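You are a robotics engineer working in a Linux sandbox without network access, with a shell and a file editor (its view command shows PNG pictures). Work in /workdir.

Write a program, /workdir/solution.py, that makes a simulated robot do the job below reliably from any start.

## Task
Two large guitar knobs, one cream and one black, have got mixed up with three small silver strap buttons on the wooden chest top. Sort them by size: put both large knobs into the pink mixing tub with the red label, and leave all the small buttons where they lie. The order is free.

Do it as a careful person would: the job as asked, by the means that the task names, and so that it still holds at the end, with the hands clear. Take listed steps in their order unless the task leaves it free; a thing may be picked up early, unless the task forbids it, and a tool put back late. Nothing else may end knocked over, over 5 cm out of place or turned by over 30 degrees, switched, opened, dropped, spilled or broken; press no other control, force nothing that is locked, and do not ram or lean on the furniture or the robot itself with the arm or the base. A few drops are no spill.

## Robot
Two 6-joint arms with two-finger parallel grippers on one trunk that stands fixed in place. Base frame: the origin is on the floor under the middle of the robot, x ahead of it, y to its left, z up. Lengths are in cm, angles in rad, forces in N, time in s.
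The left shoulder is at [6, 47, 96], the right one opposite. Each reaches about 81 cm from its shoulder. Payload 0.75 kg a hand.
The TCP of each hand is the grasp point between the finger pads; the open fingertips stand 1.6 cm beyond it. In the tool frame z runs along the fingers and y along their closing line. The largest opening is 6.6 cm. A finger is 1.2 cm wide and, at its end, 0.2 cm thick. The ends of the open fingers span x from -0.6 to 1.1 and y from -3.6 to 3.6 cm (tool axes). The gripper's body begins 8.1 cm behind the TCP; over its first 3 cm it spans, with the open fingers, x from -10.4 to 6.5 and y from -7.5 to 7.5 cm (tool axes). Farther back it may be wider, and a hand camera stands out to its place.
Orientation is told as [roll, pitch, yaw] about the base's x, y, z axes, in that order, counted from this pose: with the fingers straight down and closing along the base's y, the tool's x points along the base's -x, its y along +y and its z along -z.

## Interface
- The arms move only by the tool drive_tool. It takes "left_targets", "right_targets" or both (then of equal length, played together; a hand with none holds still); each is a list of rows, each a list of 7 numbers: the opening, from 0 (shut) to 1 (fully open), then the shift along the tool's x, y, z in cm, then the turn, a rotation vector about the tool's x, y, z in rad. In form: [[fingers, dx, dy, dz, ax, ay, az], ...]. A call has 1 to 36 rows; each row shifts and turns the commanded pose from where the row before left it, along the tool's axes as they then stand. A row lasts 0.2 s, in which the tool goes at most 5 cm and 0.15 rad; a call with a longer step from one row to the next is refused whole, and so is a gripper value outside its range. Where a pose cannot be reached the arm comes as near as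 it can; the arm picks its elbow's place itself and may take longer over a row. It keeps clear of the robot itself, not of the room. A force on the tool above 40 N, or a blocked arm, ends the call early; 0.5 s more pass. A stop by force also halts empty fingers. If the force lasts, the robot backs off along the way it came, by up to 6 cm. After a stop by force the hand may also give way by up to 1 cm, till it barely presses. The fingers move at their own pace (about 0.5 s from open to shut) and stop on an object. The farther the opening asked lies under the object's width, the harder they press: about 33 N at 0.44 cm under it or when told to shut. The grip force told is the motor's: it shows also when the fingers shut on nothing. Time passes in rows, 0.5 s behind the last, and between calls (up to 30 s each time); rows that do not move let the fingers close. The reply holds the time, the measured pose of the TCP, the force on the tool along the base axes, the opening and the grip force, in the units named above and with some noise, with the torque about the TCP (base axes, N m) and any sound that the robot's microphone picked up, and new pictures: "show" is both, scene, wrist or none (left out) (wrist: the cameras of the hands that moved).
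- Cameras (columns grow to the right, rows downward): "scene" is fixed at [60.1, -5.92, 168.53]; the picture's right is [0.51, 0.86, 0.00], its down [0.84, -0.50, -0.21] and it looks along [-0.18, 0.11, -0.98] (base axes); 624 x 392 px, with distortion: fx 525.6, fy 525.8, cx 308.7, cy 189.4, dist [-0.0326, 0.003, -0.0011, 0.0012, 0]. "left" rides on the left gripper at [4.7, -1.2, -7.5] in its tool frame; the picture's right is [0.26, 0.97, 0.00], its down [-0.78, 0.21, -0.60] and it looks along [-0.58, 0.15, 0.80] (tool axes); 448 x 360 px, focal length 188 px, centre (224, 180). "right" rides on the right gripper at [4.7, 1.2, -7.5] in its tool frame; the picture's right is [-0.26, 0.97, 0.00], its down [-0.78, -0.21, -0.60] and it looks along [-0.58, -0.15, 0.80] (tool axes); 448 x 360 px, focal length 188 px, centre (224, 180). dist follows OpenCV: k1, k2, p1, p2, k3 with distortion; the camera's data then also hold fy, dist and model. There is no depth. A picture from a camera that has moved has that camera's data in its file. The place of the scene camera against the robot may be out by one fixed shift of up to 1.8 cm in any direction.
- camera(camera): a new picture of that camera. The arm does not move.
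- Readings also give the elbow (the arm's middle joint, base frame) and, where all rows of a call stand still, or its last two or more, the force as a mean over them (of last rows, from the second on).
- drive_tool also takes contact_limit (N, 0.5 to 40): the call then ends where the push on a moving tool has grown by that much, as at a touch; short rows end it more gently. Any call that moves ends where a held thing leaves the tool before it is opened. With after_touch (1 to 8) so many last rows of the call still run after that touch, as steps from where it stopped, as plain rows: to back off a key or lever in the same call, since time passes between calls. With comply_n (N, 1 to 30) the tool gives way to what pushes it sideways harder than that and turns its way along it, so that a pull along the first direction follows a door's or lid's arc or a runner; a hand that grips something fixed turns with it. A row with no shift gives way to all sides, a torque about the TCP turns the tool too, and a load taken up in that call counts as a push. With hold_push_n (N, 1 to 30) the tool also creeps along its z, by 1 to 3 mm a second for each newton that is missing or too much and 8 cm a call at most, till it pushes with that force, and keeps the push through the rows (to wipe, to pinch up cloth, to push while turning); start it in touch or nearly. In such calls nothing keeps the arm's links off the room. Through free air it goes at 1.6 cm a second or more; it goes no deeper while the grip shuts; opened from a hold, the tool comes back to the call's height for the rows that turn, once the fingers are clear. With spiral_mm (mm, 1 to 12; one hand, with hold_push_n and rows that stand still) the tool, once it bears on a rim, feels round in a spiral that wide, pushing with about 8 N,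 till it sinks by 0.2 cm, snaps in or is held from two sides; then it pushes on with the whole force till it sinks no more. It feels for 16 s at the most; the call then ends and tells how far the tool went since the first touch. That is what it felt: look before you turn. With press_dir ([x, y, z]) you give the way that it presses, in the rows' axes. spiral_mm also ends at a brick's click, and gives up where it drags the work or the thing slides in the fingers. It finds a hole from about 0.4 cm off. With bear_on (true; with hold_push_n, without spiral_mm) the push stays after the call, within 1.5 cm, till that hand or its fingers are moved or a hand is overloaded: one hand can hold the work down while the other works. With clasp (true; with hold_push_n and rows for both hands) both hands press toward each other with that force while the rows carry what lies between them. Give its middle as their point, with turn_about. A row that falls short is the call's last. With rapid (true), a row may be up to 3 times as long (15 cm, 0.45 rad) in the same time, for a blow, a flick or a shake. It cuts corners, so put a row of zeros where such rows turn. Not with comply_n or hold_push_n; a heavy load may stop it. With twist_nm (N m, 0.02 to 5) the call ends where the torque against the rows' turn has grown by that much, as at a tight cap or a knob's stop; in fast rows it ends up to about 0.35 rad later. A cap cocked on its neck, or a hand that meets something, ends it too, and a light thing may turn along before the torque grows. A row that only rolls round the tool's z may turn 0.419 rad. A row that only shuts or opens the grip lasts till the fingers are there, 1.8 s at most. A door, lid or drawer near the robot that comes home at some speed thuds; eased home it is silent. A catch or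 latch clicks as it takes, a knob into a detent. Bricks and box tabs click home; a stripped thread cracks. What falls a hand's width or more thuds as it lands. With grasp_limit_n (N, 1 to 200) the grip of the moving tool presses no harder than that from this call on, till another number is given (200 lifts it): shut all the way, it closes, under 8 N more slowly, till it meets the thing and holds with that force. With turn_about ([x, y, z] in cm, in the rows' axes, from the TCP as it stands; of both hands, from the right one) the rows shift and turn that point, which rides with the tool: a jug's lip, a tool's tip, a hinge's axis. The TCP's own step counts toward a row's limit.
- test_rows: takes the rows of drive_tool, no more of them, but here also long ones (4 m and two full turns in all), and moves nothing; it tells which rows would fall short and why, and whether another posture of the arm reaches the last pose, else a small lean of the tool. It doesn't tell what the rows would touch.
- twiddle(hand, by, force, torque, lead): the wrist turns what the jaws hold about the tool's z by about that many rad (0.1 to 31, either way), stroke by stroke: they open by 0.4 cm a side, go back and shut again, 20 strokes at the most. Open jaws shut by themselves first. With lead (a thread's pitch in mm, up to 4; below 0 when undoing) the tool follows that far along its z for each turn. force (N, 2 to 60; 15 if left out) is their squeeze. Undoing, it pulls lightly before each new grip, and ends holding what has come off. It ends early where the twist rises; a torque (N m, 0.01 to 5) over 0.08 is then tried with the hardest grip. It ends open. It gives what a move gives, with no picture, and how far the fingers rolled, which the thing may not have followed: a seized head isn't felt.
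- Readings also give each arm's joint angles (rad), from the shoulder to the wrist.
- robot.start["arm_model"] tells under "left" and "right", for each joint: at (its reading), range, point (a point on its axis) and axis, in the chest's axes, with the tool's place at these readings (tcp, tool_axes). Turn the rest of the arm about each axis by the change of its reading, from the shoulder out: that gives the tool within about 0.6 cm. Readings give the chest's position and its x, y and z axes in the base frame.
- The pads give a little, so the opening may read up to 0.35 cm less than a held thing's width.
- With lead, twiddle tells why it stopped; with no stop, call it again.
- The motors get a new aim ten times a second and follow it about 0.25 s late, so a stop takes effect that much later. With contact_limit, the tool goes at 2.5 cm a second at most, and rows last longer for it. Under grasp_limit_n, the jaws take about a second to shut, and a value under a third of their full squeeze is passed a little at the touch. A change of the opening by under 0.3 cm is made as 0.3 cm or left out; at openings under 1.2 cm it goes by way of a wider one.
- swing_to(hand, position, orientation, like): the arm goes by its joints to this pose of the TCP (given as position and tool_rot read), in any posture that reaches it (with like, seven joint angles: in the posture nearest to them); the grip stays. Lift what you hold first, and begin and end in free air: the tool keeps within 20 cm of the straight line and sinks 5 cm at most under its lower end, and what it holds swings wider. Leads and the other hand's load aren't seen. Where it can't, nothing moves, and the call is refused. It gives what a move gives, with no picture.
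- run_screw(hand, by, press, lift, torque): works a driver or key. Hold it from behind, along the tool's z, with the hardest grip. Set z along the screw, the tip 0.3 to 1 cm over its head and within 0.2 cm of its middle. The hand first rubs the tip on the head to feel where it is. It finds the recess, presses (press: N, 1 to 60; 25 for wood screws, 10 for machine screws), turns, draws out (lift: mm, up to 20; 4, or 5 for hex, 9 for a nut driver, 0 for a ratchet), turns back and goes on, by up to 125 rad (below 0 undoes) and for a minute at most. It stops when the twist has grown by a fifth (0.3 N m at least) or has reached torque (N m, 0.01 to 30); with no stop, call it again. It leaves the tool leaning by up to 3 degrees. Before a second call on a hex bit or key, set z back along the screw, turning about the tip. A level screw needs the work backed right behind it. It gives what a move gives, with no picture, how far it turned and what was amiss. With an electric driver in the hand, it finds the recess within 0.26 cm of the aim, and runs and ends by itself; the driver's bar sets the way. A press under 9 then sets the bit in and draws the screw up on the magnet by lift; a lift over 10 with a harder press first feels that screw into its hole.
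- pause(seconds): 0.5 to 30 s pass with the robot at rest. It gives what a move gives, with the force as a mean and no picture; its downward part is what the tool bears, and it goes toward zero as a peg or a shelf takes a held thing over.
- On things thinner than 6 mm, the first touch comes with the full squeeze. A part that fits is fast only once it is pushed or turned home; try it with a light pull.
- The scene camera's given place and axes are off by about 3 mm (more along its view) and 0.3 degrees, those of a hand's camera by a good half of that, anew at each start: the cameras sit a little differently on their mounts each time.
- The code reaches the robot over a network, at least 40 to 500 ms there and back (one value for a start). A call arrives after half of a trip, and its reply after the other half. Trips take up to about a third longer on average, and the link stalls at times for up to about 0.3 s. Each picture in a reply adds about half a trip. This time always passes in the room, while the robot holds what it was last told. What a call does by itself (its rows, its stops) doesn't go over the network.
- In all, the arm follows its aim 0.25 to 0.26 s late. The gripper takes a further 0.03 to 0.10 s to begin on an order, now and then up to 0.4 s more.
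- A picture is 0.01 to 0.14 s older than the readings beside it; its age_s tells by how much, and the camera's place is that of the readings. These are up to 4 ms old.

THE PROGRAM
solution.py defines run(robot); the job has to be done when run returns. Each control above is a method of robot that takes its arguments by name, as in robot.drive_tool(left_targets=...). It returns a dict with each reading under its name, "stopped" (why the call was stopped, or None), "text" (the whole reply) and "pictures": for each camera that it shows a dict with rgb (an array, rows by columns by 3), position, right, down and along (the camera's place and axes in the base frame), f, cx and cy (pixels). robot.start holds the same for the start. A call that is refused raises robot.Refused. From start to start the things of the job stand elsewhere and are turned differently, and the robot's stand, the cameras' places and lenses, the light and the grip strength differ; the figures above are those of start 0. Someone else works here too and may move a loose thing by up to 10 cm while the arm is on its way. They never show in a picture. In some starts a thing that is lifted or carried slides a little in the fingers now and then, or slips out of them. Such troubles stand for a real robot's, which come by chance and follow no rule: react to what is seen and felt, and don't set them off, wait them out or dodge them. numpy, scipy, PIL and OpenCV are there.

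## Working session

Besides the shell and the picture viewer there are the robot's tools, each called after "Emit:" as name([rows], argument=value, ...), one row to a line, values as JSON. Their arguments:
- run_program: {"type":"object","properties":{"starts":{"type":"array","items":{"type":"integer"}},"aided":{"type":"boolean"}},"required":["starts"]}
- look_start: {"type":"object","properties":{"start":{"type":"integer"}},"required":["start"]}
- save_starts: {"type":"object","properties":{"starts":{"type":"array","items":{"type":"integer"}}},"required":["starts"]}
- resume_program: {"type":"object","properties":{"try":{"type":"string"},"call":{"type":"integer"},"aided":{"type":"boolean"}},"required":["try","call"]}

Start 0 reads:
t: 0.0
left_position: [36.47, 20.47, 105.13]
left_tool_rot: [0.009, 0.009, 0.0]
left_wrist_force: [0.1, 0.9, -0.3]
left_wrist_torque: [-0.01, -0.03, 0.01]
left_gripper_width: 6.59
left_gripper_force: 0.2
left_joint angles: [0.716, 0.161, 0.0, 1.396, 0.0, 1.599, 0.716]
left_elbow: [13.98, 40.0, 124.7]
right_position: [27.09, -10.35, 110.4]
right_tool_rot: [-0.01, 0.006, 0.002]
right_wrist_force: [0.1, 0.8, -0.2]
right_wrist_torque: [-0.01, 0.05, -0.03]
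right_gripper_width: 6.59
right_gripper_force: 0.0
right_joint angles: [1.049, 0.255, 0.0, 1.086, 0.0, 1.812, 1.047]
right_elbow: [12.59, -35.51, 123.49]
chest position: [-0.0, 0.01, 96.0]
chest axes: [[1.0, 0.0, 0.0], [0.0, 1.0, 0.0], [0.0, 0.0, 1.0]]
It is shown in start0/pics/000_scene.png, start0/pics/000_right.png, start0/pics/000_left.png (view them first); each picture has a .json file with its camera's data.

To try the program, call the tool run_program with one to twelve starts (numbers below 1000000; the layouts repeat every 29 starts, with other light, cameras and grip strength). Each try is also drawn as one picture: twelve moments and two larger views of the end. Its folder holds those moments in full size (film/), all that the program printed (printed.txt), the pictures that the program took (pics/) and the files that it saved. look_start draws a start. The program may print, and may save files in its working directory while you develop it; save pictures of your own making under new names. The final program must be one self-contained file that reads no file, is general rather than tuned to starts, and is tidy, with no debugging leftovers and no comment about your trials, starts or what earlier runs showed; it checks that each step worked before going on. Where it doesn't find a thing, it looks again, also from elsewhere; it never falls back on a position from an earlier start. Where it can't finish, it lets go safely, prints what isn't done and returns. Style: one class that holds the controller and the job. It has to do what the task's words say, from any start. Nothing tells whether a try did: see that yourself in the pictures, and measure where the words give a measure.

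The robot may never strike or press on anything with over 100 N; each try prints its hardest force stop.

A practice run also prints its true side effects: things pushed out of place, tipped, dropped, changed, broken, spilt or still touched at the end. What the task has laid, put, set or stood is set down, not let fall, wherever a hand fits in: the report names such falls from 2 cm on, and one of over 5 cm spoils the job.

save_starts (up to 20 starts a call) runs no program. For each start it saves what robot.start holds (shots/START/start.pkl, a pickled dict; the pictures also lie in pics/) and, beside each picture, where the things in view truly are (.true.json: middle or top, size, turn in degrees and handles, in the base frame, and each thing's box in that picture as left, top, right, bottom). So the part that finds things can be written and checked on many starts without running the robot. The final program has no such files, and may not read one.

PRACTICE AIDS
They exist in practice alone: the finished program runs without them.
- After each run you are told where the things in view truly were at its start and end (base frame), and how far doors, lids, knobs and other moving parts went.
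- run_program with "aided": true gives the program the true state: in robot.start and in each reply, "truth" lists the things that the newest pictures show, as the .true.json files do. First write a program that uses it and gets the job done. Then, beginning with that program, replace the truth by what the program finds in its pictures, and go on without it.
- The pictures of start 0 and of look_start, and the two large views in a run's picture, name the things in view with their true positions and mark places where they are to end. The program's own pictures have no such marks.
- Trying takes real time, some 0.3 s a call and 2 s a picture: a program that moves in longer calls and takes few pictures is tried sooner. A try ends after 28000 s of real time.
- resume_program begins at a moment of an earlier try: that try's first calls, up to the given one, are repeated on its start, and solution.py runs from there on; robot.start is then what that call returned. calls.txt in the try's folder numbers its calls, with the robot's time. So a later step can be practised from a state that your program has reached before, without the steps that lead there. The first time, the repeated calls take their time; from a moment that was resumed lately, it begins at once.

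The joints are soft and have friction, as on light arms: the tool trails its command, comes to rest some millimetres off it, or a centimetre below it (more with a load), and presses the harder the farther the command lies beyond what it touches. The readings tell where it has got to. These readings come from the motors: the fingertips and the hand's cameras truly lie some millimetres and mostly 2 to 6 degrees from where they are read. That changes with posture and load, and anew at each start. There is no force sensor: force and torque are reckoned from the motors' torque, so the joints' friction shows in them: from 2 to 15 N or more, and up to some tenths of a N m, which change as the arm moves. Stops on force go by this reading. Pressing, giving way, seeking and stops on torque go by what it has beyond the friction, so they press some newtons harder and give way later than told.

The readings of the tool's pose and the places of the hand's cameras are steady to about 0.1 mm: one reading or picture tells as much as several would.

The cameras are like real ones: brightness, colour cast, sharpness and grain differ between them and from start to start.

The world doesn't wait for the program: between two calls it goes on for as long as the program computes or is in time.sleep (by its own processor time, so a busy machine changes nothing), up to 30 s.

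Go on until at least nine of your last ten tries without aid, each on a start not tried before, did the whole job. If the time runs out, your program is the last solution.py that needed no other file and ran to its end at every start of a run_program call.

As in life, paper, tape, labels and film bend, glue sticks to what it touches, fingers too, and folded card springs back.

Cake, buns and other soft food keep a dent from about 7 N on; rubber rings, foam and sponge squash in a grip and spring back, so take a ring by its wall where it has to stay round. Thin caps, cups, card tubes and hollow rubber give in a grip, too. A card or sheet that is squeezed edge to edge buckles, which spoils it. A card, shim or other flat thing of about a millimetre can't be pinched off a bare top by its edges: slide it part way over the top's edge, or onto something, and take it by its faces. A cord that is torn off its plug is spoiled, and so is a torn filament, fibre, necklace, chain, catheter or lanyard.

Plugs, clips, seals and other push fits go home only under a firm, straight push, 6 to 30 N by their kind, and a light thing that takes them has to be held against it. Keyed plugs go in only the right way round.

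```bash
cd /workdir; ls -laR . | head -50; cat start0/pics/*.json; nproc; python3 -c "import cv2, scipy, numpy; print(cv2.__version__, scipy.__version__, numpy.__version__)"
```

```text
.:
total 16
drwxr-xr-x  4 agent agent 4096 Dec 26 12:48 .
drwxr-xr-x 22 root  root  4096 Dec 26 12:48 ..
drwxr-xr-x  2 agent agent 4096 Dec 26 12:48 pics
drwxr-xr-x  3 agent agent 4096 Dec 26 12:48 start0

./pics:
total 8
drwxr-xr-x 2 agent agent 4096 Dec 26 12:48 .
drwxr-xr-x 4 agent agent 4096 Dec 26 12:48 ..

./start0:
total 12
drwxr-xr-x 3 agent agent 4096 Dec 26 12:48 .
drwxr-xr-x 4 agent agent 4096 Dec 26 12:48 ..
drwxr-xr-x 2 agent agent 4096 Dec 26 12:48 pics

./start0/pics:
total 812
drwxr-xr-x 2 agent agent   4096 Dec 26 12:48 .
drwxr-xr-x 3 agent agent   4096 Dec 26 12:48 ..
-rw-r--r-- 1 agent agent    196 Jan  1  1970 000_left.json
-rw-r--r-- 1 agent agent 228167 Jan  1  1970 000_left.png
-rw-r--r-- 1 agent agent    196 Jan  1  1970 000_right.json
-rw-r--r-- 1 agent agent 213000 Jan  1  1970 000_right.png
-rw-r--r-- 1 agent agent    269 Jan  1  1970 000_scene.json
-rw-r--r-- 1 agent agent 362942 Jan  1  1970 000_scene.png
{"position": [31.89, 19.14, 112.64], "right": [-0.2548, 0.9669, 0.0111], "down": [0.7822, 0.1993, 0.5903], "along": [0.5686, 0.1591, -0.8072], "f": 187.7, "cx": 224.0, "cy": 180.0, "age_s": 0.119}{"position": [22.38, -8.99, 117.93], "right": [0.2554, 0.9668, -0.0106], "down": [0.7796, -0.1994, 0.5936], "along": [0.5718, -0.16, -0.8046], "f": 187.7, "cx": 224.0, "cy": 180.0, "age_s": 0.134}{"position": [60.1, -5.92, 168.53], "right": [0.5112, 0.8595, 0.0], "down": [0.8407, -0.5, -0.2079], "along": [-0.1787, 0.1063, -0.9782], "f": 525.6, "cx": 308.7, "cy": 189.4, "fy": 525.8, "dist": [-0.0326, 0.003, -0.0011, 0.0012, 0], "model": "radial", "age_s": 0.129}2
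4.12.0 1.16.1 2.3.5
```

View /workdir/start0/pics/000_scene.png

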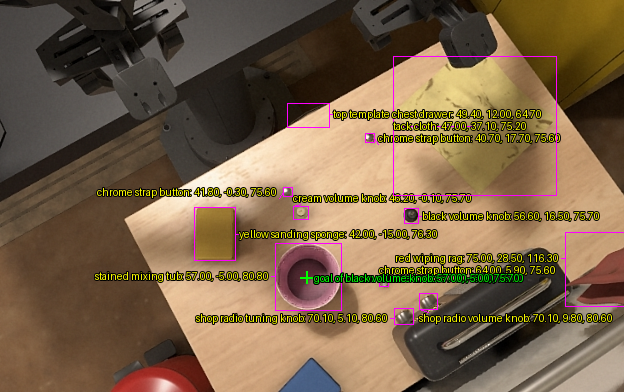

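View /workdir/start0/pics/000_right.png

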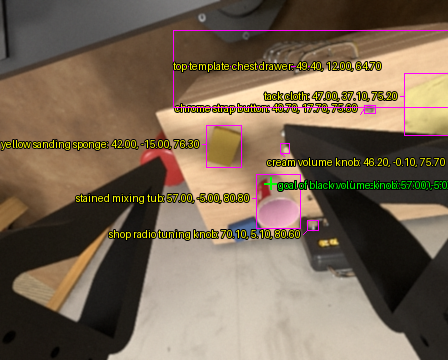

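View /workdir/start0/pics/000_left.png

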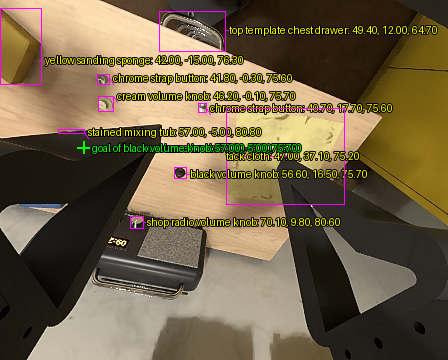

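Emit:
save_starts(starts=[0,1,2,3,4,5,6,7,8,9,10,11,12,13,14,15,16,17,18,19])

```text
shots/0: start.pkl, pics/000_scene.true.json, pics/000_right.true.json, pics/000_left.true.json
shots/1: start.pkl, pics/000_scene.true.json, pics/000_right.true.json, pics/000_left.true.json
shots/2: start.pkl, pics/000_scene.true.json, pics/000_right.true.json, pics/000_left.true.json
shots/3: start.pkl, pics/000_scene.true.json, pics/000_right.true.json, pics/000_left.true.json
shots/4: start.pkl, pics/000_scene.true.json, pics/000_right.true.json, pics/000_left.true.json
shots/5: start.pkl, pics/000_scene.true.json, pics/000_right.true.json, pics/000_left.true.json
shots/6: start.pkl, pics/000_scene.true.json, pics/000_right.true.json, pics/000_left.true.json
shots/7: start.pkl, pics/000_scene.true.json, pics/000_right.true.json, pics/000_left.true.json
shots/8: start.pkl, pics/000_scene.true.json, pics/000_right.true.json, pics/000_left.true.json
shots/9: start.pkl, pics/000_scene.true.json, pics/000_right.true.json, pics/000_left.true.json
shots/10: start.pkl, pics/000_scene.true.json, pics/000_right.true.json, pics/000_left.true.json
shots/11: start.pkl, pics/000_scene.true.json, pics/000_right.true.json, pics/000_left.true.json
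shots/12: start.pkl, pics/000_scene.true.json, pics/000_right.true.json, pics/000_left.true.json
shots/13: start.pkl, pics/000_scene.true.json, pics/000_right.true.json, pics/000_left.true.json
shots/14: start.pkl, pics/000_scene.true.json, pics/000_right.true.json, pics/000_left.true.json
shots/15: start.pkl, pics/000_scene.true.json, pics/000_right.true.json, pics/000_left.true.json
shots/16: start.pkl, pics/000_scene.true.json, pics/000_right.true.json, pics/000_left.true.json
shots/17: start.pkl, pics/000_scene.true.json, pics/000_right.true.json, pics/000_left.true.json
shots/18: start.pkl, pics/000_scene.true.json, pics/000_right.true.json, pics/000_left.true.json
shots/19: start.pkl, pics/000_scene.true.json, pics/000_right.true.json, pics/000_left.true.json
```

```bash
cd /workdir; ls -R shots/0; cat shots/0/pics/000_scene.true.json; python3 -c "
import pickle
d=pickle.load(open('shots/0/start.pkl','rb'))
for k,v in d.items():
    if k=='pictures':
        for c,p in v.items(): print(c,{a:(b if a!='rgb' else b.shape) for a,b in p.items()})
    else: print(k,':',v)
"
```

```text
shots/0:
pics
start.pkl

shots/0/pics:
000_left.json
000_left.png
000_left.true.json
000_right.json
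000_right.png
000_right.true.json
000_scene.json
000_scene.png
000_scene.true.json
{"time_s": 0.0, "things": [{"name": "cream volume knob", "centre": [46.2, -0.1, 75.7], "size": [2.6, 2.6, 1.5], "yaw": 93.0, "tilt": 0, "foot_top_z": [75.0, 76.5], "box": [293, 206, 308, 219]}, {"name": "stained mixing tub", "centre": [57.0, -5.0, 80.8], "size": [10.0, 9.8, 11.5], "yaw": -10.0, "tilt": 0, "foot_top_z": [75.0, 86.5], "box": [275, 243, 341, 310]}, {"name": "black volume knob", "centre": [56.6, 16.5, 75.7], "size": [2.6, 2.6, 1.5], "yaw": -70.0, "tilt": 0, "foot_top_z": [75.0, 76.5], "box": [404, 208, 418, 223]}, {"name": "chrome strap button", "centre": [40.7, 17.7, 75.6], "size": [1.4, 1.4, 1.3], "yaw": -30.0, "tilt": 0, "foot_top_z": [75.0, 76.3], "box": [365, 133, 374, 142]}, {"name": "chrome strap button", "centre": [64.0, 5.9, 75.6], "size": [1.4, 1.4, 1.3], "yaw": 164.0, "tilt": 0, "foot_top_z": [75.0, 76.3], "box": [379, 277, 388, 286]}, {"name": "chrome strap button", "centre": [41.8, -0.3, 75.6], "size": [1.4, 1.4, 1.3], "yaw": 158.0, "tilt": 0, "foot_top_z": [75.0, 76.3], "box": [283, 187, 292, 196]}, {"name": "tack cloth", "centre": [47.0, 37.1, 75.2], "corners": [[59.7, 29.1, 75.3], [55.3, 49.6, 75.1], [34.5, 45.4, 75.1], [38.8, 24.2, 75.1]], "top_z": 76.7, "own_corners": [[34.5, 45.4, 75.1], [38.8, 24.2, 75.1], [59.7, 29.1, 75.3], [55.3, 49.6, 75.1]], "lies_open": 0.95, "box": [393, 56, 556, 195]}, {"name": "yellow sanding sponge", "centre": [42.0, -15.0, 76.3], "corners": [[47.3, -14.5, 76.4], [39.8, -10.1, 76.4], [36.7, -15.5, 76.1], [44.2, -19.9, 76.1]], "top_z": 77.5, "box": [194, 207, 235, 260]}, {"name": "red wiping rag", "centre": [75.0, 28.5, 116.3], "corners": [[76.1, 18.6, 123.2], [75.8, 38.1, 111.5], [73.5, 38.5, 108.2], [74.1, 18.8, 125.3]], "top_z":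 126.1, "own_corners": [[73.6, 38.5, 106.4], [74.0, 19.3, 106.6], [75.9, 19.4, 106.8], [75.5, 38.2, 107.1]], "lies_open": 0.08, "box": [565, 232, 640, 306]}, {"name": "shop radio volume knob", "centre": [70.1, 9.8, 80.6], "handles": [[69.9, 9.8, 80.6]], "moves": "turns", "axis": [1.0, 0.0, 0.0], "pivot": [70.9, 9.8, 80.6], "now": 0.0, "shut_open": [0.0, 270.0], "box": [419, 293, 437, 309]}, {"name": "top template chest drawer", "centre": [49.4, 12.0, 64.7], "handles": [[28.2, 12.0, 66.2]], "moves": "slides", "axis": [-1.0, 0.0, 0.0], "now": 0.0, "shut_open": [0.0, 39.3], "box": [287, 103, 329, 127]}, {"name": "shop radio tuning knob", "centre": [70.1, 5.1, 80.6], "handles": [[69.9, 5.1, 80.6]], "moves": "turns", "axis": [1.0, 0.0, 0.0], "pivot": [70.9, 5.1, 80.6], "now": 0.0, "shut_open": [0.0, 270.0], "box": [394, 308, 413, 324]}]}stopped : None
text : t: 0.0
left_position: [36.47, 20.47, 105.13]
left_tool_rot: [0.009, 0.009, 0.0]
left_wrist_force: [0.1, 0.9, -0.3]
left_wrist_torque: [-0.01, -0.03, 0.01]
left_gripper_width: 6.59
left_gripper_force: 0.2
left_joint angles: [0.716, 0.161, 0.0, 1.396, 0.0, 1.599, 0.716]
left_elbow: [13.98, 40.0, 124.7]
right_position: [27.09, -10.35, 110.4]
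right_tool_rot: [-0.01, 0.006, 0.002]
right_wrist_force: [0.1, 0.8, -0.2]
right_wrist_torque: [-0.01, 0.05, -0.03]
right_gripper_width: 6.59
right_gripper_force: 0.0
right_joint angles: [1.049, 0.255, 0.0, 1.086, 0.0, 1.812, 1.047]
right_elbow: [12.59, -35.51, 123.49]
chest position: [-0.0, 0.01, 96.0]
chest axes: [[1.0, 0.0, 0.0], [0.0, 1.0, 0.0], [0.0, 0.0, 1.0]]
t : 0.0
left_position : [36.47, 20.47, 105.13]
left_tool_rot : [0.009, 0.009, 0.0]
left_wrist_force : [0.1, 0.9, -0.3]
left_wrist_torque : [-0.01, -0.03, 0.01]
left_gripper_width : 6.59
left_gripper_force : 0.2
left_joint angles : [0.716, 0.161, 0.0, 1.396, 0.0, 1.599, 0.716]
left_elbow : [13.98, 40.0, 124.7]
right_position : [27.09, -10.35, 110.4]
right_tool_rot : [-0.01, 0.006, 0.002]
right_wrist_force : [0.1, 0.8, -0.2]
right_wrist_torque : [-0.01, 0.05, -0.03]
right_gripper_width : 6.59
right_gripper_force : 0.0
right_joint angles : [1.049, 0.255, 0.0, 1.086, 0.0, 1.812, 1.047]
right_elbow : [12.59, -35.51, 123.49]
chest position : [-0.0, 0.01, 96.0]
chest axes : [[1.0, 0.0, 0.0], [0.0, 1.0, 0.0], [0.0, 0.0, 1.0]]
scene {'position': array([ 60.1 ,  -5.92, 168.53]), 'right': array([0.5112, 0.8595, 0.    ]), 'down': array([ 0.8407, -0.5   , -0.2079]), 'along': array([-0.1787,  0.1063, -0.9782]), 'f': 525.6, 'cx': 308.7, 'cy': 189.4, 'fy': 525.8, 'dist': array([-0.0326,  0.003 , -0.0011,  0.0012,  0.    ]), 'model': 'radial', 'age_s': 0.129, 'rgb': (392, 624, 3)}
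right {'position': array([ 22.38,  -8.99, 117.93]), 'right': array([ 0.2554,  0.9668, -0.0106]), 'down': array([ 0.7796, -0.1994,  0.5936]), 'along': array([ 0.5718, -0.16  , -0.8046]), 'f': 187.7, 'cx': 224.0, 'cy': 180.0, 'age_s': 0.134, 'rgb': (360, 448, 3)}
left {'position': array([ 31.89,  19.14, 112.64]), 'right': array([-0.2548,  0.9669,  0.0111]), 'down': array([0.7822, 0.1993, 0.5903]), 'along': array([ 0.5686,  0.1591, -0.8072]), 'f': 187.7, 'cx': 224.0, 'cy': 180.0, 'age_s': 0.119, 'rgb': (360, 448, 3)}
arm_model : {'left': {'at': [0.71576, 0.16005, 0.0, 1.39626, 0.00052, 1.59802, 0.71471], 'range': [[-3.05433, 3.05433], [-1.81514, 1.22173], [0.0, 0.0], [0.03491, 3.10669], [-3.05433, 3.05433], [-1.8326, 2.19911], [-3.05433, 3.05433]], 'point': [[6.0, 47.0, -4.8], [6.0, 47.0, 0.0], [6.0, 47.0, 0.0], [14.04, 40.0, 28.67], [29.13, 26.88, 28.96], [36.68, 20.32, 29.1], [36.57, 20.4, 18.63]], 'axis': [[0.0, 0.0, -1.0], [0.6562, 0.7545, 0.0], [0.0, 0.0, 0.0], [0.6562, 0.7545, 0.0], [-0.7545, 0.6562, -0.0144], [0.6562, 0.7545, -0.0005], [0.01, -0.0081, 0.9999]], 'slides': [False, False, False, False, False, False, False], 'tcp': [36.49, 20.48, 9.13], 'tool_axes': [[-1.0, 0.0002, 0.0092], [0.0003, 1.0, 0.0081], [-0.0092, 0.0081, -0.9999]]}, 'right': {'at': [1.04842, 0.25447, 0.0, 1.08647, 0.00035, 1.81235, 1.0465], 'range': [[-3.05433, 3.05433], [-1.81514, 1.22173], [0.0, 0.0], [0.03491, 3.10669], [-3.05433, 3.05433], [-1.8326, 2.19911], [-3.05433, 3.05433]], 'point': [[6.0, -47.0, -4.81], [6.0, -47.0, 0.0], [6.0, -47.0, 0.0], [12.64, -35.46, 27.53], [22.36, -18.58, 32.09], [27.21, -10.14, 34.37], [27.15, -10.25, 23.9]], 'axis': [[0.0, 0.0, 1.0], [-0.8667, 0.4989, 0.0], [0.0, 0.0, 0.0], [-0.8667, 0.4989, 0.0], [0.4857, 0.8439, 0.2279], [-0.8667, 0.4988, 0.0003], [-0.0061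, -0.0099, -0.9999]], 'slides': [False, False, False, False, False, False, False], 'tcp': [27.1, -10.34, 14.4], 'tool_axes': [[-1.0, -0.0013, 0.0053], [-0.0013, 1.0, -0.0099], [-0.0053, -0.0099, -0.9999]]}}
```

Emit:
save_starts(starts=[20,21,22,23,24,25,26,27,28,29,30,31,32,33,34,35,36,37,38,39])

```text
shots/20: start.pkl, pics/000_scene.true.json, pics/000_right.true.json, pics/000_left.true.json
shots/21: start.pkl, pics/000_scene.true.json, pics/000_right.true.json, pics/000_left.true.json
shots/22: start.pkl, pics/000_scene.true.json, pics/000_right.true.json, pics/000_left.true.json
shots/23: start.pkl, pics/000_scene.true.json, pics/000_right.true.json, pics/000_left.true.json
shots/24: start.pkl, pics/000_scene.true.json, pics/000_right.true.json, pics/000_left.true.json
shots/25: start.pkl, pics/000_scene.true.json, pics/000_right.true.json, pics/000_left.true.json
shots/26: start.pkl, pics/000_scene.true.json, pics/000_right.true.json, pics/000_left.true.json
shots/27: start.pkl, pics/000_scene.true.json, pics/000_right.true.json, pics/000_left.true.json
shots/28: start.pkl, pics/000_scene.true.json, pics/000_right.true.json, pics/000_left.true.json
shots/29: start.pkl, pics/000_scene.true.json, pics/000_right.true.json, pics/000_left.true.json
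shots/30: start.pkl, pics/000_scene.true.json, pics/000_right.true.json, pics/000_left.true.json
shots/31: start.pkl, pics/000_scene.true.json, pics/000_right.true.json, pics/000_left.true.json
shots/32: start.pkl, pics/000_scene.true.json, pics/000_right.true.json, pics/000_left.true.json
shots/33: start.pkl, pics/000_scene.true.json, pics/000_right.true.json, pics/000_left.true.json
shots/34: start.pkl, pics/000_scene.true.json, pics/000_right.true.json, pics/000_left.true.json
shots/35: start.pkl, pics/000_scene.true.json, pics/000_right.true.json, pics/000_left.true.json
shots/36: start.pkl, pics/000_scene.true.json, pics/000_right.true.json, pics/000_left.true.json
shots/37: start.pkl, pics/000_scene.true.json, pics/000_right.true.json, pics/000_left.true.json
shots/38: start.pkl, pics/000_scene.true.json, pics/000_right.true.json, pics/000_left.true.json
shots/39: start.pkl, pics/000_scene.true.json, pics/000_right.true.json, pics/000_left.true.json
```

```bash
cd /workdir; mkdir -p dev; cat > dev/mont.py <<'E'
import pickle,sys,numpy as np,cv2
def mont(ids,cam,name,cols=3):
    ims=[]
    for i in ids:
        d=pickle.load(open(f'shots/{i}/start.pkl','rb'))
        im=d['pictures'][cam]['rgb'][:,:,::-1].copy()
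        cv2.putText(im,str(i),(5,20),0,0.7,(0,255,0),2)
        ims.append(im)
    while len(ims)%cols: ims.append(ims[0]*0)
    cv2.imwrite(name,np.vstack([np.hstack(ims[i:i+cols]) for i in range(0,len(ims),cols)]))
if __name__=='__main__':
    mont(range(0,9),'scene','dev/m0.png'); mont(range(9,18),'scene','dev/m1.png');mont(range(18,30),'scene','dev/m2.png')
E
python3 dev/mont.py
```

```text
(no output)
```

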